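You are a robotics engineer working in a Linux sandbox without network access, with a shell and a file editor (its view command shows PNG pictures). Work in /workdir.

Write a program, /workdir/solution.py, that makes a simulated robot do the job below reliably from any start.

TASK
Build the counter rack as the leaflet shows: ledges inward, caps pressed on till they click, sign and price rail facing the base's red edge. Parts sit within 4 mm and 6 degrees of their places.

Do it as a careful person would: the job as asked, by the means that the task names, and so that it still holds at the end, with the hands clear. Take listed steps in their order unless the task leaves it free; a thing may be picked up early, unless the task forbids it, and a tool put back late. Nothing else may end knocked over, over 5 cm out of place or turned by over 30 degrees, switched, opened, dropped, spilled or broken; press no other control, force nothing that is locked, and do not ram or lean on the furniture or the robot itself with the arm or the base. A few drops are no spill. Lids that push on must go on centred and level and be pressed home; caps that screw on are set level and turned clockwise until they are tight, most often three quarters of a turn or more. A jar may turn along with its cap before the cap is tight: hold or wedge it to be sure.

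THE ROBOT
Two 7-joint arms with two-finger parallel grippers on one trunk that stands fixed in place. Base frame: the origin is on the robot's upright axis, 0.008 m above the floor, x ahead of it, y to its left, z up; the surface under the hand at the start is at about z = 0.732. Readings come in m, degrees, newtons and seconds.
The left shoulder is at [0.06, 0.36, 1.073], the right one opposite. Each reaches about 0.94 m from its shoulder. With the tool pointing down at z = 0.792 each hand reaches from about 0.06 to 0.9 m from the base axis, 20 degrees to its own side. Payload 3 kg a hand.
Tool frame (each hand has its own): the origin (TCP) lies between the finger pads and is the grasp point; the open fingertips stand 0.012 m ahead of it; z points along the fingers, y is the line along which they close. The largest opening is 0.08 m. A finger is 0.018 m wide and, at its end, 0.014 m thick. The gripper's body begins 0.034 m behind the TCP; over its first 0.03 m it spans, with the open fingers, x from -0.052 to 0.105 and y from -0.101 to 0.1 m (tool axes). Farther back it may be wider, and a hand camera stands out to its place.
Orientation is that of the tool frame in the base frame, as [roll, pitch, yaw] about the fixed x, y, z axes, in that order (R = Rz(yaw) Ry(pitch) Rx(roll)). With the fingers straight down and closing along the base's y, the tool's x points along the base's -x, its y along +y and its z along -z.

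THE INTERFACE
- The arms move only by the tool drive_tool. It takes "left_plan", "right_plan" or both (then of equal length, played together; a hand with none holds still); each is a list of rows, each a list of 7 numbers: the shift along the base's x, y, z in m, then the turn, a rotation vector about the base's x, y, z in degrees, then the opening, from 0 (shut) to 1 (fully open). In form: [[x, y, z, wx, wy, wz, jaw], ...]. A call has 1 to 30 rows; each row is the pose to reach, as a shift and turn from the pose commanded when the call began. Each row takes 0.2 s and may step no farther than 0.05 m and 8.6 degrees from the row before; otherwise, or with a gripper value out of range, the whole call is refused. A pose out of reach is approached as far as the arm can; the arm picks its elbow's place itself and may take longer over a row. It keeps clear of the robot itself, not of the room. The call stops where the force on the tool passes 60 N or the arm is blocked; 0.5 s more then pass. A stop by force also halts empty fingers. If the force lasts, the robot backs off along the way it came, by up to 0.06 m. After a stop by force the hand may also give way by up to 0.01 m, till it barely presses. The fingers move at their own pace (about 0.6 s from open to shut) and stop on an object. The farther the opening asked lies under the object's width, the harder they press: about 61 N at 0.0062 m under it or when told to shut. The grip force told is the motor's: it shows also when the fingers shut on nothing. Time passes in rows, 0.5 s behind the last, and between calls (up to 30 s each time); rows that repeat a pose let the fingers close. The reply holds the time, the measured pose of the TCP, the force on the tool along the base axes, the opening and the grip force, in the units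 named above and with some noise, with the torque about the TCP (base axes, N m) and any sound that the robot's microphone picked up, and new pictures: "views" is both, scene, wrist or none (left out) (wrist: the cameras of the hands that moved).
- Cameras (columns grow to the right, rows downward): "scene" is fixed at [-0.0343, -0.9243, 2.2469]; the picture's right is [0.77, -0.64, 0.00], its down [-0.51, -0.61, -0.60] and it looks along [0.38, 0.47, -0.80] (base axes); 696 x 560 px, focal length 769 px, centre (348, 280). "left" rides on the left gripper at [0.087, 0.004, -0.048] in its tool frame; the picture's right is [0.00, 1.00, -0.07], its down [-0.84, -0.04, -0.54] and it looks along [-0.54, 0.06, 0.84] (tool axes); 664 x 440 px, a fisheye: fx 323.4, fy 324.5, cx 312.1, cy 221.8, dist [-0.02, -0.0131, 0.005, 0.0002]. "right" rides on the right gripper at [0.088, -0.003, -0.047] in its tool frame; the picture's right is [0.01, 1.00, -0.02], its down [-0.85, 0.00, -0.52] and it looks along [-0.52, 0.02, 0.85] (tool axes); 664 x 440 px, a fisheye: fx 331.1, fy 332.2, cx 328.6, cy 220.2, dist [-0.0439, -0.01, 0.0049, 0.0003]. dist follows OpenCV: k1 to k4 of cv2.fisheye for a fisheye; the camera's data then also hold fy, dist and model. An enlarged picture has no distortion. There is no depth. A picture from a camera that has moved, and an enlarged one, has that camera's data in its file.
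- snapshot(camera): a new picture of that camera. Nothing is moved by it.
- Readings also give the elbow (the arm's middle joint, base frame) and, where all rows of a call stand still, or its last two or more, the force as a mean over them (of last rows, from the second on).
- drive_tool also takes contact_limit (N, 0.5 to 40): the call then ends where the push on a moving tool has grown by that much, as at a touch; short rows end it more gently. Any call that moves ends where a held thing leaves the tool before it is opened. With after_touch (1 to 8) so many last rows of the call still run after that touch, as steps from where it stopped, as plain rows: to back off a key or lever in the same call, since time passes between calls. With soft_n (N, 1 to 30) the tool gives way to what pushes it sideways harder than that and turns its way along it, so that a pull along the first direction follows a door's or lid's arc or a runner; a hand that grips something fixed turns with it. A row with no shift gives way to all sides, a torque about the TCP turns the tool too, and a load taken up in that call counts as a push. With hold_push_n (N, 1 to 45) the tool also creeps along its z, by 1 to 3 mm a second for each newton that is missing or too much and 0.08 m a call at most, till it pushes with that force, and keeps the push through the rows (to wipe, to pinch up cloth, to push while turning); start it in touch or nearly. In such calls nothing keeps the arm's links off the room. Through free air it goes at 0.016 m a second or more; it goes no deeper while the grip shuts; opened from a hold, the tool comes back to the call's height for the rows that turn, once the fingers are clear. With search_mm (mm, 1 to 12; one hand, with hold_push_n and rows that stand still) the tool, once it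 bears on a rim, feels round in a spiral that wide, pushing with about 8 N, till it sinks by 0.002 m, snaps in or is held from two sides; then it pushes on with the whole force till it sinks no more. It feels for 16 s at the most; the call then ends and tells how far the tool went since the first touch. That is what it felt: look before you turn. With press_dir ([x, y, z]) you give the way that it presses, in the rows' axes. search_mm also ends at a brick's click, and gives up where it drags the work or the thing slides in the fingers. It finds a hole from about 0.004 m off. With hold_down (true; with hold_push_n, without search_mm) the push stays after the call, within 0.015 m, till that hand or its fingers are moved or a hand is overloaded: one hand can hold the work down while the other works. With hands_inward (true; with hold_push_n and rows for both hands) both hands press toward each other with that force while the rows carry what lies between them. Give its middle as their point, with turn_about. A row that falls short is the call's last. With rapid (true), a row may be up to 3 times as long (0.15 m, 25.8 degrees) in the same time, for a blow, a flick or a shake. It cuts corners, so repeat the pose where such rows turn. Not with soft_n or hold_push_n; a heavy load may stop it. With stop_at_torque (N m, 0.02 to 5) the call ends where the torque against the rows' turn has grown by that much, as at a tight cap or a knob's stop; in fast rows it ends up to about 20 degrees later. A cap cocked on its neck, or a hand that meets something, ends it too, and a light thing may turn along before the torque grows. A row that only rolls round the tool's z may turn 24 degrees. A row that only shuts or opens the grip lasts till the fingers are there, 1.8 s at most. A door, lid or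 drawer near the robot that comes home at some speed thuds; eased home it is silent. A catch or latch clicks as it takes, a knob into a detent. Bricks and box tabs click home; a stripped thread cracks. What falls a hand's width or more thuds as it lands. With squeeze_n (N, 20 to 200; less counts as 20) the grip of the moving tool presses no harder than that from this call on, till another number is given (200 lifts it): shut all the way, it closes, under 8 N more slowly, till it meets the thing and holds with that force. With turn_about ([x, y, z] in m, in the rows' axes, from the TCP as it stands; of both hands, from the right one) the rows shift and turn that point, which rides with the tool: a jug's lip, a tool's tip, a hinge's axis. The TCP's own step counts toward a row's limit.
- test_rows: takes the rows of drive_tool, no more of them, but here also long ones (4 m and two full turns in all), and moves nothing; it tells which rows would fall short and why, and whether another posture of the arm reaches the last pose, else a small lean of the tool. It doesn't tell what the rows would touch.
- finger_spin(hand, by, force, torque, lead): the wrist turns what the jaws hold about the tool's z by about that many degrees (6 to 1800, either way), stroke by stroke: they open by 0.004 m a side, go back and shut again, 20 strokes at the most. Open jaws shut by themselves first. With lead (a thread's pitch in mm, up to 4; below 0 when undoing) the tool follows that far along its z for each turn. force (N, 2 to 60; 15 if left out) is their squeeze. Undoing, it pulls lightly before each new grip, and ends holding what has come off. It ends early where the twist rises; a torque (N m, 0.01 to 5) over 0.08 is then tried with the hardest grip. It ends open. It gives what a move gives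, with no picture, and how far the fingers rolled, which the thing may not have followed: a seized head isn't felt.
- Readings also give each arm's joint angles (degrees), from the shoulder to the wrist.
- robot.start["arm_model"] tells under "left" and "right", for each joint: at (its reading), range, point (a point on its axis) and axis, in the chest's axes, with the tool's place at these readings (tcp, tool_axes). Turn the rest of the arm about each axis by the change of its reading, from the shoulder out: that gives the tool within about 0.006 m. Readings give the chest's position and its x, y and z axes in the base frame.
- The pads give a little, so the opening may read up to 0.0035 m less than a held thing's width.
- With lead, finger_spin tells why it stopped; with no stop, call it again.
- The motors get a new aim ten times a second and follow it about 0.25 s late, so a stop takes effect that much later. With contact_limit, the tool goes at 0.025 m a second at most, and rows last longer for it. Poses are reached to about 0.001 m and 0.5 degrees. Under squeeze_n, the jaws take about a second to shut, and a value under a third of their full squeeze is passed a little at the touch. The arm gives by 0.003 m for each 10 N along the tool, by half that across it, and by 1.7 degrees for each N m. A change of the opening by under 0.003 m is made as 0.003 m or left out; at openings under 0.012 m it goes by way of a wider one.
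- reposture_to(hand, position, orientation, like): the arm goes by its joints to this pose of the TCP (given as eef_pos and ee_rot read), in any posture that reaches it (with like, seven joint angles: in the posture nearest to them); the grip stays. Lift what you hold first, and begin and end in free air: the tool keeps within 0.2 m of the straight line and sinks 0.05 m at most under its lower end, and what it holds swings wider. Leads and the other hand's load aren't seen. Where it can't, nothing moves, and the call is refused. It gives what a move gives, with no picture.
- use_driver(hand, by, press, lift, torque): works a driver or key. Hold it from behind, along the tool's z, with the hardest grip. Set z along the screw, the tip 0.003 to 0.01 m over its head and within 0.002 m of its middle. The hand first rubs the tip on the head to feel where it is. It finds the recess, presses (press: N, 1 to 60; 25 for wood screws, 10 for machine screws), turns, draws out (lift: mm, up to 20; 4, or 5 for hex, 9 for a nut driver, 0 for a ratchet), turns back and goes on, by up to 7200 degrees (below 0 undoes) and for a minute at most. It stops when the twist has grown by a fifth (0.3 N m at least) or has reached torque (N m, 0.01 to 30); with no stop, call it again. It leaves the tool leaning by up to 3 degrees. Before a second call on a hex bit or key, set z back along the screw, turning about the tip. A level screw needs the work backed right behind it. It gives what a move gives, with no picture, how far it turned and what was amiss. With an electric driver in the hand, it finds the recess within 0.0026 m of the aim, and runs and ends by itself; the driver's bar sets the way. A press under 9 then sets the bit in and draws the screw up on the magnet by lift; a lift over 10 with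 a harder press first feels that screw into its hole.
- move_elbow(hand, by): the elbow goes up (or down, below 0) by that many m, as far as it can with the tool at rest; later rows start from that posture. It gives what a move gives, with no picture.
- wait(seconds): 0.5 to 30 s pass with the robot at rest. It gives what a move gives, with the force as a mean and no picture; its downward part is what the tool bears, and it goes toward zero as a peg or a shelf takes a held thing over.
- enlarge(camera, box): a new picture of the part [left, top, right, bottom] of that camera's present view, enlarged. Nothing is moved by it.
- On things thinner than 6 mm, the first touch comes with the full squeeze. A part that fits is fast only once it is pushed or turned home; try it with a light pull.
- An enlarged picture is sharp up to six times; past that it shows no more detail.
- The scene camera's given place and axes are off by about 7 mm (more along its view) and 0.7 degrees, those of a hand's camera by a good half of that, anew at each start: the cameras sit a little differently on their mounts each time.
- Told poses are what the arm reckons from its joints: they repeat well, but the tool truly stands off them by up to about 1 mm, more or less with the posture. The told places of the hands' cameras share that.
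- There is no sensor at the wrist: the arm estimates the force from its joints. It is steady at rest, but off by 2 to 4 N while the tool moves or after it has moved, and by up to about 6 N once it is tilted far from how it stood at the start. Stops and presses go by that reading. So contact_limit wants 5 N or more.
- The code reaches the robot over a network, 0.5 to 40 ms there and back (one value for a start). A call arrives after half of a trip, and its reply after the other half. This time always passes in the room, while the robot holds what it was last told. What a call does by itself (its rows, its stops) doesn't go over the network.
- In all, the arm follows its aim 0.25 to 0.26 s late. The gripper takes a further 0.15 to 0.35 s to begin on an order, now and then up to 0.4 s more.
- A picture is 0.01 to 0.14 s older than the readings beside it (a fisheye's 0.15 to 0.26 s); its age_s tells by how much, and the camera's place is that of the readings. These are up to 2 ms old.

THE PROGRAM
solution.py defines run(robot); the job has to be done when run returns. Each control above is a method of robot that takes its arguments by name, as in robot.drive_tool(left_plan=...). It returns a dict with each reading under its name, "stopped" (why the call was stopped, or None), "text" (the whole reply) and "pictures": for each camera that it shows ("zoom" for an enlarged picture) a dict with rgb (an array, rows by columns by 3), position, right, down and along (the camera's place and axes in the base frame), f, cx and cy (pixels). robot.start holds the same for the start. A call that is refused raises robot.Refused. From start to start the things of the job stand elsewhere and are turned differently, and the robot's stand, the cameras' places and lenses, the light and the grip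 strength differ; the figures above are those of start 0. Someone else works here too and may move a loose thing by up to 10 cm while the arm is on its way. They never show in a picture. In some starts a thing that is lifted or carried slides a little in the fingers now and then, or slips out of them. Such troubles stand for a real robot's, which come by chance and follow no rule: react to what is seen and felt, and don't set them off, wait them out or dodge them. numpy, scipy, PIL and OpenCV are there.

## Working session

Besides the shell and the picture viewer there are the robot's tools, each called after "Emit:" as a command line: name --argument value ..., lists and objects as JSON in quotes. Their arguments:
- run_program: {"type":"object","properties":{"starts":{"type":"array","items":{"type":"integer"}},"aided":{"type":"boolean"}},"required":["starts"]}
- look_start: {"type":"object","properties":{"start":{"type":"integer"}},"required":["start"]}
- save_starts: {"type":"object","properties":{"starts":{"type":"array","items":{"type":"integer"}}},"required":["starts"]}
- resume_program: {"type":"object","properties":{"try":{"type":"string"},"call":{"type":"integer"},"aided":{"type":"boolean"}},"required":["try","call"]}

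Start 0 reads:
time_s: 0.0
left_eef_pos: [0.6581, 0.114, 0.9977]
left_ee_rot: [-180.0, 0.0, -180.0]
left_contact_force: [0.0, 0.0, 0.0]
left_moment: [0.0, 0.0, 0.0]
left_gripper_width: 0.08
left_finger_force: 0.1
left_joint angles: [19.2, 20.9, 3.5, 101.2, -1.5, 57.9, 23.3]
left_elbow: [0.237, 0.2929, 1.3389]
right_eef_pos: [0.5047, -0.3606, 1.0564]
right_ee_rot: [180.0, 0.0, -179.9]
right_contact_force: [0.0, 0.0, 0.0]
right_moment: [0.0, 0.0, 0.0]
right_gripper_width: 0.08
right_finger_force: 0.0
right_joint angles: [-0.9, -16.7, 0.7, 139.1, 0.2, 57.6, -0.4]
right_elbow: [0.048, -0.3589, 1.3989]
chest position: [-0.0, -0.0, 1.0731]
chest axes: [[1.0, 0.0004, 0.0], [-0.0004, 1.0, 0.0], [0.0, 0.0, 1.0]]
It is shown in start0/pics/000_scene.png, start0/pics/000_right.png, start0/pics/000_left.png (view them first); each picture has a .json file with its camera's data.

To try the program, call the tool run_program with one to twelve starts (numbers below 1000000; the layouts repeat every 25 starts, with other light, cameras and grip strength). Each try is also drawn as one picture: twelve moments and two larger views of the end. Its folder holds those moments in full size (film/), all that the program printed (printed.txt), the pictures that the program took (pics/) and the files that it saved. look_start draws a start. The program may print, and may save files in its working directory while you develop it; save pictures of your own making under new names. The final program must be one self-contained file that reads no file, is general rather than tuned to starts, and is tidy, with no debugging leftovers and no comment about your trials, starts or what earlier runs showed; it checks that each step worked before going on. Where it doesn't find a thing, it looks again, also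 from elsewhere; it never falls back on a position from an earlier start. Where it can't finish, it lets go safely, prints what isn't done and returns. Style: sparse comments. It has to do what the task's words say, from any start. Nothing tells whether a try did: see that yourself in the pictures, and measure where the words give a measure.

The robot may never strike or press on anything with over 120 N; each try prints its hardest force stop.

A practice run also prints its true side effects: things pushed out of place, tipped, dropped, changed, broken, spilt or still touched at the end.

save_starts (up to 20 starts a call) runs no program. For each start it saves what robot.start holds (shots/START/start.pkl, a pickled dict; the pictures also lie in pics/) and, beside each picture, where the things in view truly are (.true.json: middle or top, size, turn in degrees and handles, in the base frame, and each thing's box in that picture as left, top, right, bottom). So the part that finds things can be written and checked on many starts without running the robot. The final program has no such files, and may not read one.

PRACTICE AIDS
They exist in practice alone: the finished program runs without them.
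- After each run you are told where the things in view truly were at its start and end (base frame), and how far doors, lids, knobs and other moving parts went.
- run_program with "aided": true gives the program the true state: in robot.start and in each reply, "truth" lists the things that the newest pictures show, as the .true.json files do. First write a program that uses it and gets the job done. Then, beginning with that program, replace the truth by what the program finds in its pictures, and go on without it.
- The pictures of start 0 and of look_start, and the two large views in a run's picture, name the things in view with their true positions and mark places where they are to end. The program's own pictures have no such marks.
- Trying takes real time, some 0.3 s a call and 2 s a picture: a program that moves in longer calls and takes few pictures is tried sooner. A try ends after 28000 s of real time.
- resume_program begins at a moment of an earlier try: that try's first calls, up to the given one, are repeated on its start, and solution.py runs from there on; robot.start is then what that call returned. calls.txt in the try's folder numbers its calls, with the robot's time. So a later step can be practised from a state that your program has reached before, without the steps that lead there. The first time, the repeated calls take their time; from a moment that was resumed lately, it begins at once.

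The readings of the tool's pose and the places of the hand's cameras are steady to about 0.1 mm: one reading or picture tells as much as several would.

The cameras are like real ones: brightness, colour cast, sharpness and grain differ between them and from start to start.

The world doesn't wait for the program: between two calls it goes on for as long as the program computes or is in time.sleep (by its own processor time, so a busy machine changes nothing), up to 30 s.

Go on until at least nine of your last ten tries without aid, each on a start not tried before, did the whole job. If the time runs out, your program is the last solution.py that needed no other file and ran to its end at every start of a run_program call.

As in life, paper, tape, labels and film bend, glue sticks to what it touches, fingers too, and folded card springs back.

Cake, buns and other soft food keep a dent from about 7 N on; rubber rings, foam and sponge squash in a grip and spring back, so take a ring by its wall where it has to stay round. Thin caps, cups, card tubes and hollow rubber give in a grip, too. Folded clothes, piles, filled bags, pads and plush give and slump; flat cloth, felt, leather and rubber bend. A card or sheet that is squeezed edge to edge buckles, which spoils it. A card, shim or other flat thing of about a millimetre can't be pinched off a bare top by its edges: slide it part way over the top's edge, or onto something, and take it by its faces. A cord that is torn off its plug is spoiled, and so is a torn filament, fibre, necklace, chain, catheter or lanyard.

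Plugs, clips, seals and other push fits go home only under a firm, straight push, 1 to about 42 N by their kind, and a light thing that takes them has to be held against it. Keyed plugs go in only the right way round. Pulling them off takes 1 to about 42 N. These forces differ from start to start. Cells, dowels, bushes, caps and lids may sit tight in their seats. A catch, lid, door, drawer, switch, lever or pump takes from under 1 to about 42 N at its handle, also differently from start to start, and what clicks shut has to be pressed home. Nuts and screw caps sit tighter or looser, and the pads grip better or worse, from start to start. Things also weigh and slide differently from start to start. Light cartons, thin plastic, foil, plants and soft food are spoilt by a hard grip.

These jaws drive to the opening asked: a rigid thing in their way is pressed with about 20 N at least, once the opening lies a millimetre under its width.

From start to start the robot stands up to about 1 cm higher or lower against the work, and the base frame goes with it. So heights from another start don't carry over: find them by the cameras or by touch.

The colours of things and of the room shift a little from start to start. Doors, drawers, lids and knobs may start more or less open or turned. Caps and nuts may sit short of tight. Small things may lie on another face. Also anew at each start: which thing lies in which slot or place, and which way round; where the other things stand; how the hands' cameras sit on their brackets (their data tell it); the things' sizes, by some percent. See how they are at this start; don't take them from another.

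```bash
cd /workdir; ls -laR . | head -50; cat start0/pics/*.json; nproc; python3 -c "import cv2, scipy, numpy; print(cv2.__version__, scipy.__version__, numpy.__version__)"
```

```text
.:
total 16
drwxr-xr-x  4 agent agent 4096 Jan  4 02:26 .
drwxr-xr-x 22 root  root  4096 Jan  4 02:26 ..
drwxr-xr-x  2 agent agent 4096 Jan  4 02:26 pics
drwxr-xr-x  3 agent agent 4096 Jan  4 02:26 start0

./pics:
total 8
drwxr-xr-x 2 agent agent 4096 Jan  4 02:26 .
drwxr-xr-x 4 agent agent 4096 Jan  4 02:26 ..

./start0:
total 12
drwxr-xr-x 3 agent agent 4096 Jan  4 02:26 .
drwxr-xr-x 4 agent agent 4096 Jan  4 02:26 ..
drwxr-xr-x 2 agent agent 4096 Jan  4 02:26 pics

./start0/pics:
total 1460
drwxr-xr-x 2 agent agent   4096 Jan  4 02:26 .
drwxr-xr-x 3 agent agent   4096 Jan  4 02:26 ..
-rw-r--r-- 1 agent agent    272 Jan  1  1970 000_left.json
-rw-r--r-- 1 agent agent 409759 Jan  1  1970 000_left.png
-rw-r--r-- 1 agent agent    275 Jan  1  1970 000_right.json
-rw-r--r-- 1 agent agent 408058 Jan  1  1970 000_right.png
-rw-r--r-- 1 agent agent    199 Jan  1  1970 000_scene.json
-rw-r--r-- 1 agent agent 647682 Jan  1  1970 000_scene.png
{"position": [0.5714, 0.1192, 1.0449], "right": [0.0042, 0.9977, 0.0677], "down": [0.8426, -0.0399, 0.5371], "along": [0.5386, 0.0547, -0.8407], "f": 323.4, "cx": 312.1, "cy": 221.8, "fy": 324.5, "dist": [-0.02, -0.0131, 0.005, 0.0002], "model": "fisheye", "age_s": 0.195}{"position": [0.4164, -0.3645, 1.1049], "right": [-0.0097, 0.9998, 0.0165], "down": [0.8513, -0.0004, 0.5247], "along": [0.5246, 0.0191, -0.8511], "f": 331.1, "cx": 328.6, "cy": 220.2, "fy": 332.2, "dist": [-0.0439, -0.01, 0.0049, 0.0003], "model": "fisheye", "age_s": 0.257}{"position": [-0.0343, -0.9243, 2.2469], "right": [0.7709, -0.6369, 0.0], "down": [-0.508, -0.6148, -0.6033], "along":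 [0.3842, 0.4651, -0.7976], "f": 769.3, "cx": 348.0, "cy": 280.0, "age_s": 0.094}2
4.12.0 1.16.1 2.3.5
```

View /workdir/start0/pics/000_scene.png

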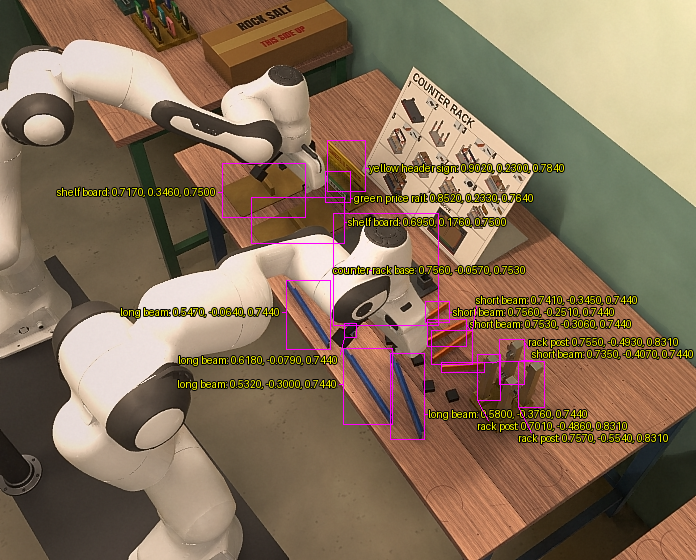

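View /workdir/start0/pics/000_right.png

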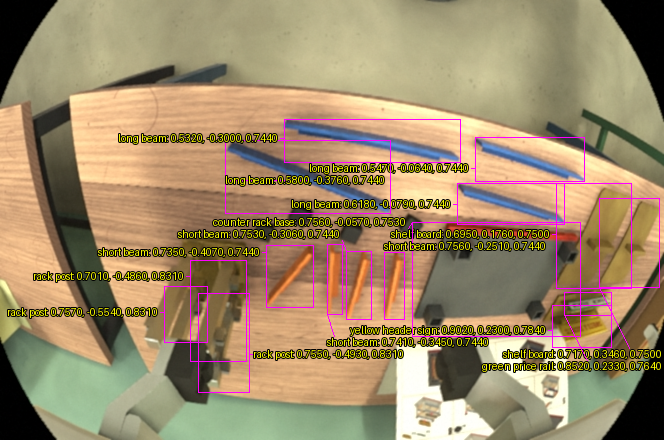

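View /workdir/start0/pics/000_left.png

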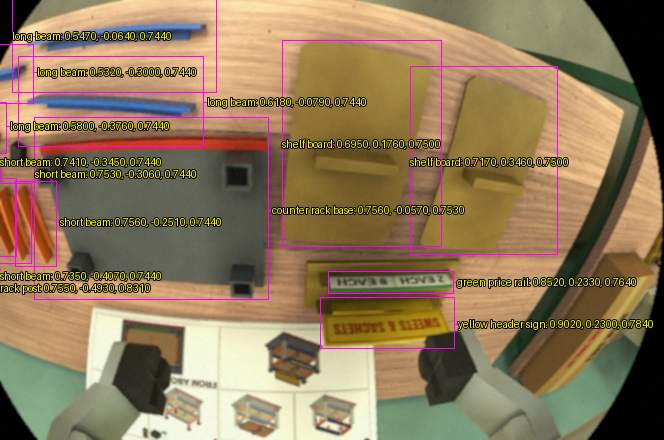

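Emit:
save_starts --starts '[0,1,2,3,4,5,6,7,8,9,10,11]'

```text
shots/0: start.pkl, pics/000_scene.true.json, pics/000_right.true.json, pics/000_left.true.json
shots/1: start.pkl, pics/000_scene.true.json, pics/000_right.true.json, pics/000_left.true.json
shots/2: start.pkl, pics/000_scene.true.json, pics/000_right.true.json, pics/000_left.true.json
shots/3: start.pkl, pics/000_scene.true.json, pics/000_right.true.json, pics/000_left.true.json
shots/4: start.pkl, pics/000_scene.true.json, pics/000_right.true.json, pics/000_left.true.json
shots/5: start.pkl, pics/000_scene.true.json, pics/000_right.true.json, pics/000_left.true.json
shots/6: start.pkl, pics/000_scene.true.json, pics/000_right.true.json, pics/000_left.true.json
shots/7: start.pkl, pics/000_scene.true.json, pics/000_right.true.json, pics/000_left.true.json
shots/8: start.pkl, pics/000_scene.true.json, pics/000_right.true.json, pics/000_left.true.json
shots/9: start.pkl, pics/000_scene.true.json, pics/000_right.true.json, pics/000_left.true.json
shots/10: start.pkl, pics/000_scene.true.json, pics/000_right.true.json, pics/000_left.true.json
shots/11: start.pkl, pics/000_scene.true.json, pics/000_right.true.json, pics/000_left.true.json
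```

```bash
cd /workdir; ls -R shots | head -40; cat shots/0/pics/*scene*.true.json
```

```text
shots:
0
1
10
11
2
3
4
5
6
7
8
9

shots/0:
pics
start.pkl

shots/0/pics:
000_left.json
000_left.png
000_left.true.json
000_right.json
000_right.png
000_right.true.json
000_scene.json
000_scene.png
000_scene.true.json

shots/1:
pics
start.pkl

shots/1/pics:
000_left.json
000_left.png
000_left.true.json
000_right.json
000_right.png
000_right.true.json
{"time_s": 0.0, "things": [{"name": "shelf board", "centre": [0.717, 0.346, 0.75], "size": [0.218, 0.127, 0.035], "yaw": -7.0, "tilt": 0, "foot_top_z": [0.732, 0.768], "box": [222, 163, 305, 217]}, {"name": "yellow header sign", "centre": [0.902, 0.23, 0.784], "size": [0.171, 0.012, 0.066], "yaw": -94.0, "tilt": 0, "foot_top_z": [0.75, 0.817], "box": [327, 140, 365, 191]}, {"name": "green price rail", "centre": [0.852, 0.233, 0.764], "size": [0.161, 0.012, 0.026], "yaw": -94.0, "tilt": 0, "foot_top_z": [0.75, 0.777], "box": [325, 171, 350, 202]}, {"name": "shelf board", "centre": [0.695, 0.176, 0.75], "size": [0.218, 0.127, 0.035], "yaw": -7.0, "tilt": 0, "foot_top_z": [0.732, 0.768], "box": [251, 197, 344, 243]}, {"name": "counter rack base", "centre": [0.756, -0.057, 0.753], "size": [0.281, 0.192, 0.042], "yaw": -96.0, "tilt": 0, "foot_top_z": [0.732, 0.775], "box": [333, 213, 438, 325]}, {"name": "long beam", "centre": [0.618, -0.079, 0.744], "size": [0.211, 0.016, 0.024], "yaw": -103.0, "tilt": 0, "foot_top_z": [0.732, 0.756], "box": [344, 323, 356, 337]}, {"name": "long beam", "centre": [0.547, -0.064, 0.744], "size": [0.211, 0.016, 0.024], "yaw": -100.0, "tilt": 0, "foot_top_z": [0.732, 0.756], "box": [286, 280, 330, 349]}, {"name": "short beam", "centre": [0.756, -0.251, 0.744], "size": [0.12, 0.016, 0.024], "yaw": -1.0, "tilt":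 0, "foot_top_z": [0.732, 0.756], "box": [425, 301, 449, 322]}, {"name": "short beam", "centre": [0.753, -0.306, 0.744], "size": [0.12, 0.016, 0.024], "yaw": -9.0, "tilt": 0, "foot_top_z": [0.732, 0.756], "box": [427, 319, 466, 346]}, {"name": "short beam", "centre": [0.741, -0.345, 0.744], "size": [0.12, 0.016, 0.024], "yaw": -2.0, "tilt": 0, "foot_top_z": [0.732, 0.756], "box": [431, 330, 472, 364]}, {"name": "long beam", "centre": [0.58, -0.376, 0.744], "size": [0.211, 0.016, 0.024], "yaw": -114.0, "tilt": 0, "foot_top_z": [0.732, 0.756], "box": [390, 353, 424, 439]}, {"name": "long beam", "centre": [0.532, -0.3, 0.744], "size": [0.211, 0.016, 0.024], "yaw": -100.0, "tilt": 0, "foot_top_z": [0.732, 0.756], "box": [343, 348, 392, 424]}, {"name": "short beam", "centre": [0.735, -0.407, 0.744], "size": [0.12, 0.016, 0.024], "yaw": -35.0, "tilt": 0, "foot_top_z": [0.732, 0.756], "box": [441, 362, 484, 372]}, {"name": "rack post", "centre": [0.755, -0.493, 0.831], "size": [0.028, 0.028, 0.174], "yaw": 83.0, "tilt": 0, "foot_top_z": [0.744, 0.918], "box": [499, 339, 524, 384]}, {"name": "rack post", "centre": [0.701, -0.486, 0.831], "size": [0.028, 0.028, 0.174], "yaw": -7.0, "tilt": 0, "foot_top_z": [0.744, 0.918], "box": [477, 354, 500, 400]}, {"name": "rack post", "centre": [0.757, -0.554, 0.831], "size": [0.028, 0.028, 0.174], "yaw": -7.0, "tilt": 0, "foot_top_z": [0.744, 0.918], "box": [518, 361, 544, 407]}]}
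```

```bash
cd /workdir; python3 -c "
import pickle
d=pickle.load(open('shots/0/start.pkl','rb'))
for k,v in d.items():
    if k=='pictures':
        for c,p in v.items(): print(c,{a:(b if a!='rgb' else b.shape) for a,b in p.items()})
    else: print(k,':',v)
"
python3 - <<'E'
import json,glob
for s in range(12):
    seen={}
    for f in glob.glob(f'/workdir/shots/{s}/pics/*.true.json'):
        for t in json.load(open(f))['things']:
            seen[(t['name'],tuple(t['centre']))]=t
    print('---',s)
    for k in sorted(seen):
        t=seen[k]; print({a:b for a,b in t.items() if a!='box'}) if s<3 else None
    print(len(seen))
E
```

```text
stopped : None
text : time_s: 0.0
left_eef_pos: [0.6581, 0.114, 0.9977]
left_ee_rot: [-180.0, 0.0, -180.0]
left_contact_force: [0.0, 0.0, 0.0]
left_moment: [0.0, 0.0, 0.0]
left_gripper_width: 0.08
left_finger_force: 0.1
left_joint angles: [19.2, 20.9, 3.5, 101.2, -1.5, 57.9, 23.3]
left_elbow: [0.237, 0.2929, 1.3389]
right_eef_pos: [0.5047, -0.3606, 1.0564]
right_ee_rot: [180.0, 0.0, -179.9]
right_contact_force: [0.0, 0.0, 0.0]
right_moment: [0.0, 0.0, 0.0]
right_gripper_width: 0.08
right_finger_force: 0.0
right_joint angles: [-0.9, -16.7, 0.7, 139.1, 0.2, 57.6, -0.4]
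right_elbow: [0.048, -0.3589, 1.3989]
chest position: [-0.0, -0.0, 1.0731]
chest axes: [[1.0, 0.0004, 0.0], [-0.0004, 1.0, 0.0], [0.0, 0.0, 1.0]]
time_s : 0.0
left_eef_pos : [0.6581, 0.114, 0.9977]
left_ee_rot : [-180.0, 0.0, -180.0]
left_contact_force : [0.0, 0.0, 0.0]
left_moment : [0.0, 0.0, 0.0]
left_gripper_width : 0.08
left_finger_force : 0.1
left_joint angles : [19.2, 20.9, 3.5, 101.2, -1.5, 57.9, 23.3]
left_elbow : [0.237, 0.2929, 1.3389]
right_eef_pos : [0.5047, -0.3606, 1.0564]
right_ee_rot : [180.0, 0.0, -179.9]
right_contact_force : [0.0, 0.0, 0.0]
right_moment : [0.0, 0.0, 0.0]
right_gripper_width : 0.08
right_finger_force : 0.0
right_joint angles : [-0.9, -16.7, 0.7, 139.1, 0.2, 57.6, -0.4]
right_elbow : [0.048, -0.3589, 1.3989]
chest position : [-0.0, -0.0, 1.0731]
chest axes : [[1.0, 0.0004, 0.0], [-0.0004, 1.0, 0.0], [0.0, 0.0, 1.0]]
scene {'position': array([-0.0343, -0.9243,  2.2469]), 'right': array([ 0.7709, -0.6369,  0.    ]), 'down': array([-0.508 , -0.6148, -0.6033]), 'along': array([ 0.3842,  0.4651, -0.7976]), 'f': 769.3, 'cx': 348.0, 'cy': 280.0, 'age_s': 0.094, 'rgb': (560, 696, 3)}
right {'position': array([ 0.4164, -0.3645,  1.1049]), 'right': array([-0.0097,  0.9998,  0.0165]), 'down': array([ 8.513e-01, -4.000e-04,  5.247e-01]), 'along': array([ 0.5246,  0.0191, -0.8511]), 'f': 331.1, 'cx': 328.6, 'cy': 220.2, 'fy': 332.2, 'dist': array([-0.0439, -0.01  ,  0.0049,  0.0003]), 'model': 'fisheye', 'age_s': 0.257, 'rgb': (440, 664, 3)}
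left {'position': array([0.5714, 0.1192, 1.0449]), 'right': array([0.0042, 0.9977, 0.0677]), 'down': array([ 0.8426, -0.0399,  0.5371]), 'along': array([ 0.5386,  0.0547, -0.8407]), 'f': 323.4, 'cx': 312.1, 'cy': 221.8, 'fy': 324.5, 'dist': array([-0.02  , -0.0131,  0.005 ,  0.0002]), 'model': 'fisheye', 'age_s': 0.195, 'rgb': (440, 664, 3)}
arm_model : {'left': {'at': [19.24, 20.92, 3.51, 101.21, -1.49, 57.89, 23.34], 'range': [[-164.0, 164.0], [-99.0, 99.0], [-164.0, 164.0], [6.0, 174.0], [-164.0, 164.0], [-33.0, 179.0], [-209.0, 119.0]], 'point': [[0.06, 0.36, 0.0], [0.06, 0.36, 0.0], [0.1665, 0.3228, 0.2952], [0.2375, 0.2927, 0.2658], [0.5774, 0.1486, 0.1316], [0.5774, 0.1486, 0.1316], [0.6582, 0.1138, 0.0247]], 'axis': [[0.0, 0.0, -1.0], [0.3295, 0.9442, 0.0], [-0.3372, 0.1177, -0.9341], [0.3829, 0.9235, -0.0219], [-0.7781, 0.3352, 0.5312], [0.3958, 0.9183, 0.0002], [-0.0004, 0.0, 1.0]], 'slides': [False, False, False, False, False, False, False], 'tcp': [0.6583, 0.1138, -0.0753], 'tool_axes': [[-1.0, -0.0004, -0.0004], [-0.0004, 1.0, 0.0], [0.0004, 0.0, -1.0]]}, 'right': {'at': [-0.88, -16.73, 0.74, 139.11, 0.23, 57.61, -0.35], 'range': [[-164.0, 164.0], [-99.0, 99.0], [-164.0, 164.0], [6.0, 174.0], [-164.0, 164.0], [-33.0, 179.0], [-209.0, 119.0]], 'point': [[0.06, -0.36, 0.0], [0.06, -0.36, 0.0], [-0.0309, -0.3586, 0.3026], [0.0481, -0.3588, 0.3264], [0.4165, -0.3604, 0.1904], [0.4165, -0.3604, 0.1904], [0.5046, -0.3608, 0.0834]], 'axis': [[0.0, 0.0, 1.0], [0.0153, 0.9999, 0.0], [-0.2878, 0.0044, 0.9577], [0.003, 1.0, -0.0037], [0.8445, -0.0045, -0.5356], [0.0052, 1.0, -0.0002], [0.0002, -0.0003, -1.0]], 'slides': [False, False, False, False, False, False, False], 'tcp': [0.5046, -0.3609, -0.0166], 'tool_axes': [[-1.0, -0.001, -0.0002], [-0.001, 1.0, -0.0003], [0.0002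, -0.0003, -1.0]]}}
--- 0
{'name': 'counter rack base', 'centre': [0.756, -0.057, 0.753], 'size': [0.281, 0.192, 0.042], 'yaw': -96.0, 'tilt': 0, 'foot_top_z': [0.732, 0.775]}
{'name': 'green price rail', 'centre': [0.852, 0.233, 0.764], 'size': [0.161, 0.012, 0.026], 'yaw': -94.0, 'tilt': 0, 'foot_top_z': [0.75, 0.777]}
{'name': 'long beam', 'centre': [0.532, -0.3, 0.744], 'size': [0.211, 0.016, 0.024], 'yaw': -100.0, 'tilt': 0, 'foot_top_z': [0.732, 0.756]}
{'name': 'long beam', 'centre': [0.547, -0.064, 0.744], 'size': [0.211, 0.016, 0.024], 'yaw': -100.0, 'tilt': 0, 'foot_top_z': [0.732, 0.756]}
{'name': 'long beam', 'centre': [0.58, -0.376, 0.744], 'size': [0.211, 0.016, 0.024], 'yaw': -114.0, 'tilt': 0, 'foot_top_z': [0.732, 0.756]}
{'name': 'long beam', 'centre': [0.618, -0.079, 0.744], 'size': [0.211, 0.016, 0.024], 'yaw': -103.0, 'tilt': 0, 'foot_top_z': [0.732, 0.756]}
{'name': 'rack post', 'centre': [0.701, -0.486, 0.831], 'size': [0.028, 0.028, 0.174], 'yaw': -7.0, 'tilt': 0, 'foot_top_z': [0.744, 0.918]}
{'name': 'rack post', 'centre': [0.755, -0.493, 0.831], 'size': [0.028, 0.028, 0.174], 'yaw': 83.0, 'tilt': 0, 'foot_top_z': [0.744, 0.918]}
{'name': 'rack post', 'centre': [0.757, -0.554, 0.831], 'size': [0.028, 0.028, 0.174], 'yaw': -7.0, 'tilt': 0, 'foot_top_z': [0.744, 0.918]}
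{'name': 'shelf board', 'centre': [0.695, 0.176, 0.75], 'size': [0.218, 0.127, 0.035], 'yaw': -7.0, 'tilt': 0, 'foot_top_z': [0.732, 0.768]}
{'name': 'shelf board', 'centre': [0.717, 0.346, 0.75], 'size': [0.218, 0.127, 0.035], 'yaw': -7.0, 'tilt': 0, 'foot_top_z': [0.732, 0.768]}
{'name': 'short beam', 'centre': [0.735, -0.407, 0.744], 'size': [0.12, 0.016, 0.024], 'yaw': -35.0, 'tilt': 0, 'foot_top_z': [0.732, 0.756]}
{'name': 'short beam', 'centre': [0.741, -0.345, 0.744], 'size': [0.12, 0.016, 0.024], 'yaw': -2.0, 'tilt': 0, 'foot_top_z': [0.732, 0.756]}
{'name': 'short beam', 'centre': [0.753, -0.306, 0.744], 'size': [0.12, 0.016, 0.024], 'yaw': -9.0, 'tilt': 0, 'foot_top_z': [0.732, 0.756]}
{'name': 'short beam', 'centre': [0.756, -0.251, 0.744], 'size': [0.12, 0.016, 0.024], 'yaw': -1.0, 'tilt': 0, 'foot_top_z': [0.732, 0.756]}
{'name': 'yellow header sign', 'centre': [0.902, 0.23, 0.784], 'size': [0.171, 0.012, 0.066], 'yaw': -94.0, 'tilt': 0, 'foot_top_z': [0.75, 0.817]}
16
--- 1
{'name': 'counter rack base', 'centre': [0.756, 0.088, 0.767], 'size': [0.274, 0.187, 0.041], 'yaw': -68.0, 'tilt': 0, 'foot_top_z': [0.746, 0.787]}
{'name': 'green price rail', 'centre': [0.89, 0.391, 0.777], 'size': [0.157, 0.011, 0.025], 'yaw': 70.0, 'tilt': 0, 'foot_top_z': [0.764, 0.789]}
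{'name': 'long beam', 'centre': [0.556, 0.02, 0.758], 'size': [0.206, 0.016, 0.024], 'yaw': -85.0, 'tilt': 0, 'foot_top_z': [0.746, 0.77]}
{'name': 'long beam', 'centre': [0.606, -0.217, 0.758], 'size': [0.206, 0.016, 0.024], 'yaw': -77.0, 'tilt': 0, 'foot_top_z': [0.746, 0.77]}
{'name': 'long beam', 'centre': [0.624, 0.005, 0.758], 'size': [0.206, 0.016, 0.024], 'yaw': -85.0, 'tilt': 0, 'foot_top_z': [0.746, 0.77]}
{'name': 'long beam', 'centre': [0.661, -0.244, 0.758], 'size': [0.206, 0.016, 0.024], 'yaw': -93.0, 'tilt': 0, 'foot_top_z': [0.746, 0.77]}
{'name': 'rack post', 'centre': [0.799, -0.286, 0.843], 'size': [0.027, 0.027, 0.17], 'yaw': 27.0, 'tilt': 0, 'foot_top_z': [0.758, 0.927]}
{'name': 'rack post', 'centre': [0.846, -0.262, 0.843], 'size': [0.027, 0.027, 0.17], 'yaw': 117.0, 'tilt': 0, 'foot_top_z': [0.758, 0.927]}
{'name': 'rack post', 'centre': [0.881, -0.311, 0.843], 'size': [0.027, 0.027, 0.17], 'yaw': 27.0, 'tilt': 0, 'foot_top_z': [0.758, 0.927]}
{'name': 'shelf board', 'centre': [0.641, 0.312, 0.763], 'size': [0.213, 0.124, 0.034], 'yaw': 6.0, 'tilt': 0, 'foot_top_z': [0.746, 0.78]}
{'name': 'shelf board', 'centre': [0.671, 0.491, 0.763], 'size': [0.213, 0.124, 0.034], 'yaw': 7.0, 'tilt': 0, 'foot_top_z': [0.746, 0.78]}
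{'name': 'short beam', 'centre': [0.805, -0.118, 0.758], 'size': [0.118, 0.016, 0.024], 'yaw': 2.0, 'tilt': 0, 'foot_top_z': [0.746, 0.77]}
{'name': 'short beam', 'centre': [0.815, -0.075, 0.758], 'size': [0.118, 0.016, 0.024], 'yaw': 9.0, 'tilt': 0, 'foot_top_z': [0.746, 0.77]}
{'name': 'short beam', 'centre': [0.823, -0.171, 0.758], 'size': [0.118, 0.016, 0.024], 'yaw': 5.0, 'tilt': 0, 'foot_top_z': [0.746, 0.77]}
{'name': 'short beam', 'centre': [0.83, -0.216, 0.758], 'size': [0.118, 0.016, 0.024], 'yaw': 23.0, 'tilt': 0, 'foot_top_z': [0.746, 0.77]}
{'name': 'yellow header sign', 'centre': [0.936, 0.374, 0.796], 'size': [0.167, 0.011, 0.065], 'yaw': 70.0, 'tilt': 0, 'foot_top_z': [0.764, 0.828]}
16
--- 2
{'name': 'counter rack base', 'centre': [0.752, 0.038, 0.756], 'size': [0.269, 0.184, 0.04], 'yaw': -76.0, 'tilt': 0, 'foot_top_z': [0.736, 0.777]}
{'name': 'green price rail', 'centre': [0.841, 0.389, 0.766], 'size': [0.154, 0.011, 0.025], 'yaw': 57.0, 'tilt': 0, 'foot_top_z': [0.754, 0.779]}
{'name': 'long beam', 'centre': [0.556, 0.076, 0.748], 'size': [0.202, 0.015, 0.023], 'yaw': -93.0, 'tilt': 0, 'foot_top_z': [0.736, 0.759]}
{'name': 'long beam', 'centre': [0.579, -0.251, 0.748], 'size': [0.202, 0.015, 0.023], 'yaw': -91.0, 'tilt': 0, 'foot_top_z': [0.736, 0.759]}
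{'name': 'long beam', 'centre': [0.619, -0.276, 0.748], 'size': [0.202, 0.015, 0.023], 'yaw': -95.0, 'tilt': 0, 'foot_top_z': [0.736, 0.759]}
{'name': 'long beam', 'centre': [0.626, 0.003, 0.748], 'size': [0.202, 0.015, 0.023], 'yaw': -78.0, 'tilt': 0, 'foot_top_z': [0.736, 0.759]}
{'name': 'rack post', 'centre': [0.83, -0.321, 0.831], 'size': [0.027, 0.027, 0.166], 'yaw': -1.0, 'tilt': 0, 'foot_top_z': [0.748, 0.914]}
{'name': 'rack post', 'centre': [0.882, -0.322, 0.831], 'size': [0.027, 0.027, 0.166], 'yaw': 89.0, 'tilt': 0, 'foot_top_z': [0.748, 0.914]}
{'name': 'rack post', 'centre': [0.891, -0.38, 0.831], 'size': [0.027, 0.027, 0.166], 'yaw': -4.0, 'tilt': 0, 'foot_top_z': [0.748, 0.914]}
{'name': 'shelf board', 'centre': [0.624, 0.457, 0.753], 'size': [0.209, 0.122, 0.034], 'yaw': -9.0, 'tilt': 0, 'foot_top_z': [0.736, 0.77]}
{'name': 'shelf board', 'centre': [0.655, 0.269, 0.753], 'size': [0.209, 0.122, 0.034], 'yaw': 5.0, 'tilt': 0, 'foot_top_z': [0.736, 0.77]}
{'name': 'short beam', 'centre': [0.786, -0.167, 0.748], 'size': [0.115, 0.015, 0.023], 'yaw': 7.0, 'tilt': 0, 'foot_top_z': [0.736, 0.759]}
{'name': 'short beam', 'centre': [0.801, -0.275, 0.748], 'size': [0.115, 0.015, 0.023], 'yaw': 15.0, 'tilt': 0, 'foot_top_z': [0.736, 0.759]}
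{'name': 'short beam', 'centre': [0.81, -0.122, 0.748], 'size': [0.115, 0.015, 0.023], 'yaw': -2.0, 'tilt': 0, 'foot_top_z': [0.736, 0.759]}
{'name': 'short beam', 'centre': [0.827, -0.221, 0.748], 'size': [0.115, 0.015, 0.023], 'yaw': 7.0, 'tilt': 0, 'foot_top_z': [0.736, 0.759]}
{'name': 'yellow header sign', 'centre': [0.882, 0.363, 0.785], 'size': [0.164, 0.011, 0.063], 'yaw': 57.0, 'tilt': 0, 'foot_top_z': [0.754, 0.817]}
16
--- 3
16
--- 4
16
--- 5
16
--- 6
16
--- 7
16
--- 8
16
--- 9
16
--- 10
16
--- 11
16
```

```bash
cd /workdir; python3 -c "
from PIL import Image
W=Image.new('RGB',(696*3,560*2))
for i in range(6):
    W.paste(Image.open(f'shots/{i+1}/pics/000_scene.png'),((i%3)*696,(i//3)*560))
W.save('pics/m1.png')
"
```

```text
(no output)
```

View /workdir/pics/m1.png

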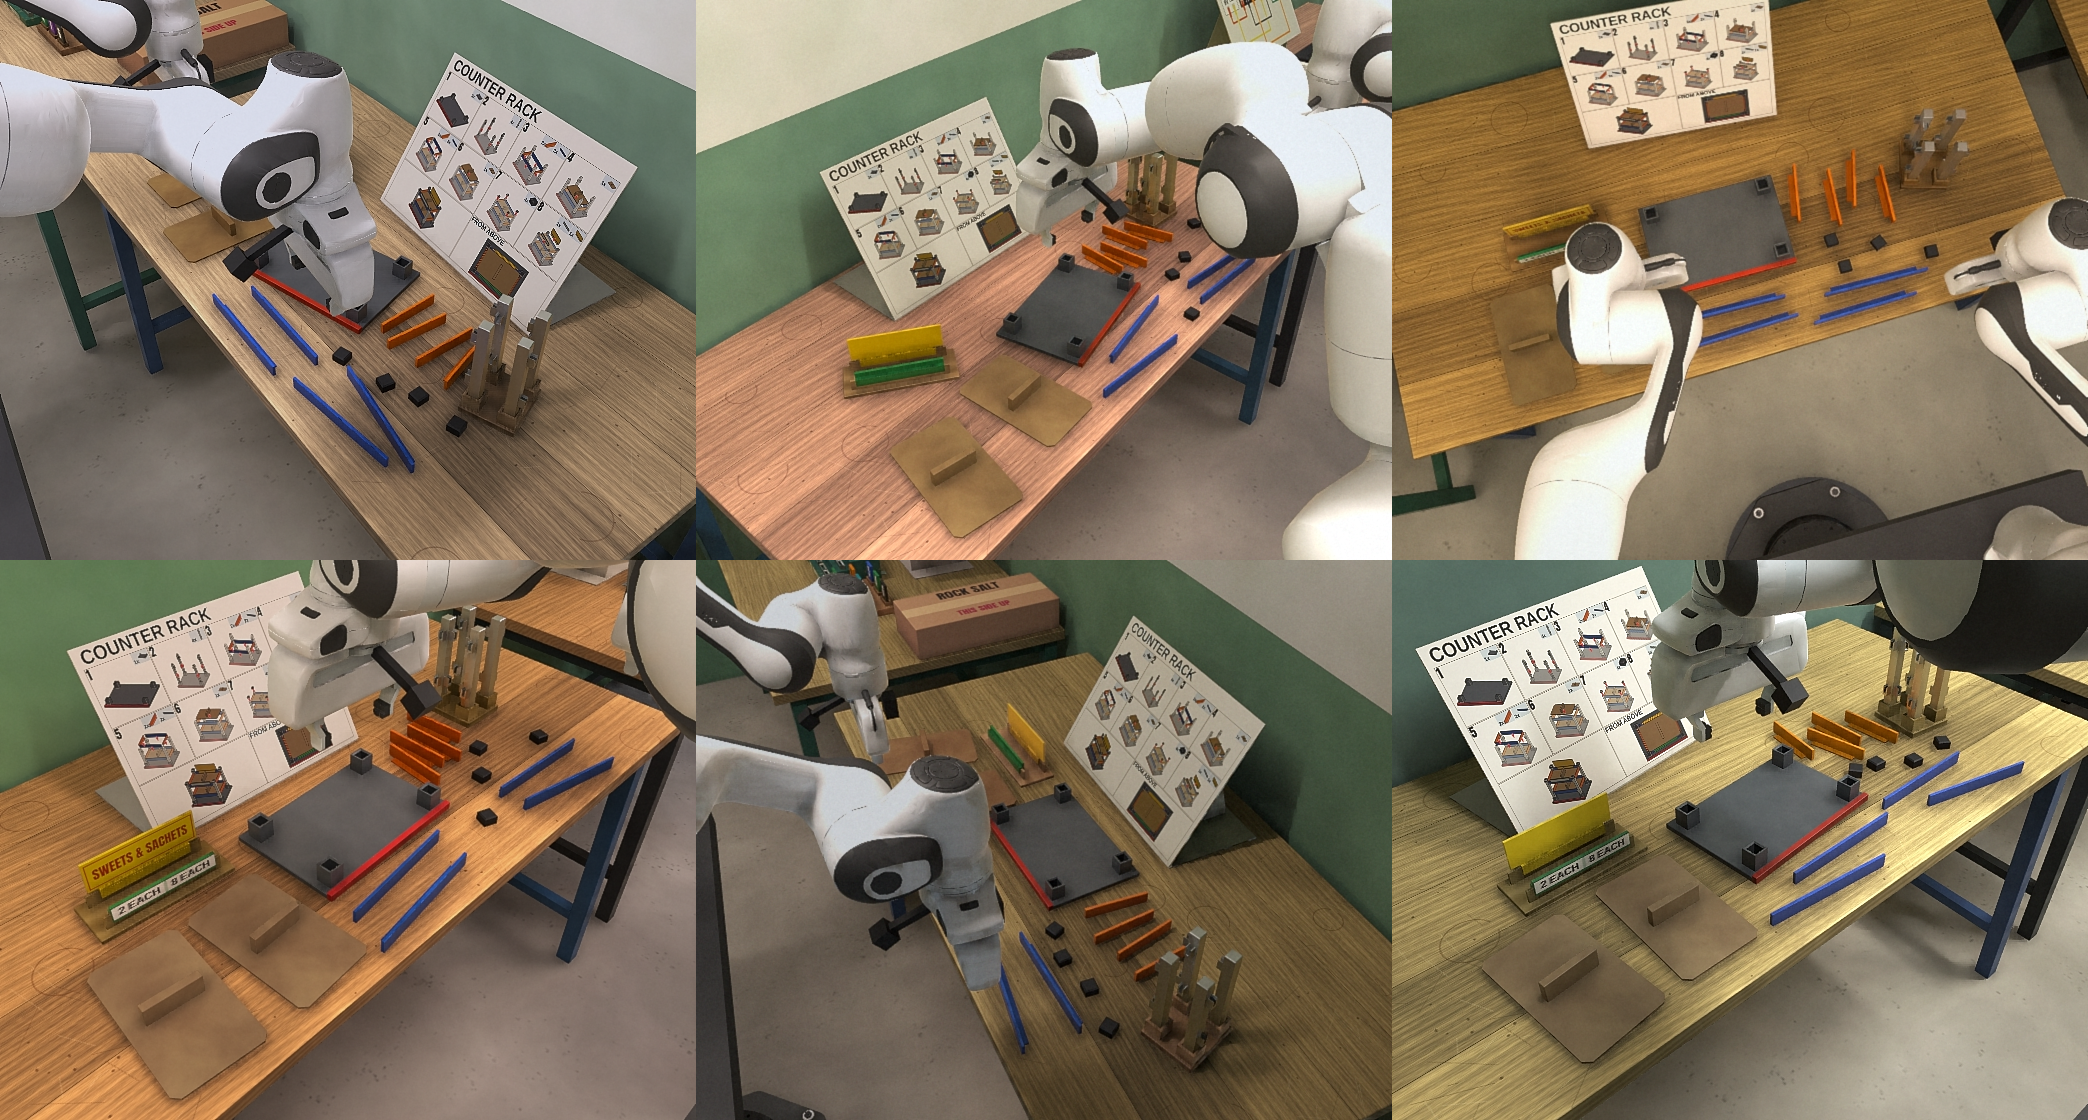

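```bash
cd /workdir; cat > solution.py <<'E'
import numpy as np
def run(robot):
    for b in [(380,50,640,330),(420,80,520,170),(500,125,620,235),(400,125,500,215),(470,175,590,280),(390,175,470,245),(460,215,560,310),(440,280,570,440),(370,285,480,395),(320,335,480,445),(200,275,330,385),(330,245,430,335)]:
        r=robot.enlarge(camera='scene',box=list(b))
        p=r['pictures']['zoom']
        print({k:(v if k!='rgb' else v.shape) for k,v in p.items()})
    print(r['text'])
    print(dir(robot))
E
```

```text
(no output)
```

Emit:
run_program --starts '[1]' --aided true

```text
start 1: the program ran to its end; ended at 0 s after 12 calls; force stops 0; side effects: none; picture: runs/002_start1/film.png
truly, at the start (base frame, m): shelf board middle [0.671, 0.491, 0.763], turned 7.0 degrees; yellow header sign middle [0.936, 0.374, 0.796], turned 70.0 degrees; green price rail middle [0.89, 0.391, 0.777], turned 70.0 degrees; shelf board middle [0.641, 0.312, 0.763], turned 6.0 degrees; counter rack base middle [0.756, 0.088, 0.767], turned -68.0 degrees; long beam middle [0.624, 0.005, 0.758], turned -85.0 degrees; long beam middle [0.556, 0.02, 0.758], turned -85.0 degrees; short beam middle [0.815, -0.075, 0.758], turned 9.0 degrees; short beam middle [0.805, -0.118, 0.758], turned 2.0 degrees; short beam middle [0.823, -0.171, 0.758], turned 5.0 degrees; long beam middle [0.661, -0.244, 0.758], turned -93.0 degrees; long beam middle [0.606, -0.217, 0.758], turned -77.0 degrees; short beam middle [0.83, -0.216, 0.758], turned 23.0 degrees; rack post middle [0.846, -0.262, 0.843], turned 117.0 degrees; rack post middle [0.799, -0.286, 0.843], turned 27.0 degrees; rack post middle [0.881, -0.311, 0.843], turned 27.0 degrees
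truly, at the end (base frame, m): shelf board middle [0.671, 0.491, 0.763], turned 7.0 degrees; yellow header sign middle [0.936, 0.374, 0.796], turned 70.0 degrees; green price rail middle [0.89, 0.391, 0.777], turned 70.0 degrees; shelf board middle [0.641, 0.312, 0.763], turned 6.0 degrees; counter rack base middle [0.756, 0.088, 0.767], turned -68.0 degrees; long beam middle [0.624, 0.005, 0.758], turned -85.0 degrees; long beam middle [0.556, 0.02, 0.758], turned -85.0 degrees; short beam middle [0.815, -0.075, 0.758], turned 9.0 degrees; short beam middle [0.805, -0.118, 0.758], turned 2.0 degrees; short beam middle [0.823, -0.171, 0.758], turned 5.0 degrees; long beam middle [0.661, -0.244, 0.758], turned -93.0 degrees; long beam middle [0.606, -0.217, 0.758], turned -77.0 degrees; short beam middle [0.83, -0.216, 0.758], turned 23.0 degrees; rack post middle [0.846, -0.262, 0.843], turned 117.0 degrees; rack post middle [0.799, -0.286, 0.843], turned 27.0 degrees; rack post middle [0.881, -0.311, 0.843], turned 27.0 degrees
.3439, -0.5911, -0.7296]), 'along': array([ 0.3669,  0.6306, -0.6839]), 'f': 4102.9, 'cx': -622.7, 'cy': 560.0, 'age_s': 0.053, 'rgb': (560, 696, 3)}
{'position': array([ 0.2564, -0.8457,  1.6978]), 'right': array([ 0.8643, -0.5029,  0.    ]), 'down': array([-0.3439, -0.5911, -0.7296]), 'along': array([ 0.3669,  0.6306, -0.6839]), 'f': 6154.3, 'cx': -308.0, 'cy': 840.0, 'age_s': 0.027, 'rgb': (560, 696, 3)}
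{'position': array([ 0.2564, -0.8457,  1.6978]), 'right': array([ 0.8643, -0.5029,  0.    ]), 'down': array([-0.3439, -0.5911, -0.7296]), 'along': array([ 0.3669,  0.6306, -0.6839]), 'f': 4534.8, 'cx': -606.9, 'cy': 383.2, 'age_s': 0.023, 'rgb': (560, 696, 3)}
{'position': array([ 0.2564, -0.8457,  1.6978]), 'right': array([ 0.8643, -0.5029,  0.    ]), 'down': array([-0.3439, -0.5911, -0.7296]), 'along': array([ 0.3669,  0.6306, -0.6839]), 'f': 2692.5, 'cx': -201.5, 'cy': 0.0, 'age_s': 0.053, 'rgb': (560, 696, 3)}
{'position': array([ 0.2564, -0.8457,  1.6978]), 'right': array([ 0.8643, -0.5029,  0.    ]), 'down': array([-0.3439, -0.5911, -0.7296]), 'along': array([ 0.3669,  0.6306, -0.6839]), 'f': 3916.4, 'cx': -44.0, 'cy': -25.5, 'age_s': 0.05, 'rgb': (560, 696, 3)}
{'position': array([ 0.2564, -0.8457,  1.6978]), 'right': array([ 0.8643, -0.5029,  0.    ]), 'down': array([-0.3439, -0.5911, -0.7296]), 'along': array([ 0.3669,  0.6306, -0.6839]), 'f': 3346.4, 'cx': 121.8, 'cy': -198.5, 'age_s': 0.047, 'rgb': (560, 696, 3)}
{'position': array([ 0.2564, -0.8457,  1.6978]), 'right': array([ 0.8643, -0.5029,  0.    ]), 'down': array([-0.3439, -0.5911, -0.7296]), 'along': array([ 0.3669,  0.6306, -0.6839]), 'f': 3916.4, 'cx': 770.5, 'cy': 25.5, 'age_s': 0.054, 'rgb': (560, 696, 3)}
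{'position': array([ 0.2564, -0.8457,  1.6978]), 'right': array([ 0.8643, -0.5029,  0.    ]), 'down': array([-0.3439, -0.5911, -0.7296]), 'along': array([ 0.3669,  0.6306, -0.6839]), 'f': 4786.7, 'cx': 148.9, 'cy': 217.8, 'age_s': 0.05, 'rgb': (560, 696, 3)}
6.22 times; it has an f, cx and cy of its own
['Refused', '__class__', '__copy__', '__deepcopy__', '__delattr__', '__dict__', '__dir__', '__doc__', '__eq__', '__firstlineno__', '__format__', '__ge__', '__getattr__', '__getattribute__', '__getstate__', '__gt__', '__hash__', '__init__', '__init_subclass__', '__le__', '__lt__', '__module__', '__ne__', '__new__', '__reduce__', '__reduce_ex__', '__repr__', '__setattr__', '__sizeof__', '__static_attributes__', '__str__', '__subclasshook__', '__weakref__', '_answer', '_n', 'start']
```

```bash
cd /workdir; ls runs/*/ runs/002_start1/pics; cat > mont.py <<'E'
import sys
from PIL import Image
def mont(files,out,cols=3,scale=1):
    ims=[Image.open(f).convert('RGB') for f in files]
    w=max(i.width for i in ims);h=max(i.height for i in ims)
    rows=(len(ims)+cols-1)//cols
    W=Image.new('RGB',(w*cols,h*rows))
    for i,m in enumerate(ims): W.paste(m,((i%cols)*w,(i//cols)*h))
    if scale!=1: W=W.resize((int(W.width*scale),int(W.height*scale)),Image.LANCZOS)
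    W.save(out)
if __name__=='__main__':
    mont(sys.argv[4:],sys.argv[1],int(sys.argv[2]),float(sys.argv[3]))
E
F=(runs/002_start1/pics/*zoom*.png); python3 mont.py pics/m1.png 3 1 ${F[@]:1:6}; python3 mont.py pics/m2.png 3 1 ${F[@]:7:5} ${F[0]}
```

```text
runs/002_start1/:
calls.txt
film
film.png
pics
printed.txt
solution.py

runs/002_start1/pics:
000_left.json
000_left.png
000_right.json
000_right.png
000_scene.json
000_scene.png
001_zoom.json
001_zoom.png
002_zoom.json
002_zoom.png
003_zoom.json
003_zoom.png
004_zoom.json
004_zoom.png
005_zoom.json
005_zoom.png
006_zoom.json
006_zoom.png
007_zoom.json
007_zoom.png
008_zoom.json
008_zoom.png
009_zoom.json
009_zoom.png
010_zoom.json
010_zoom.png
011_zoom.json
011_zoom.png
012_zoom.json
012_zoom.png
```

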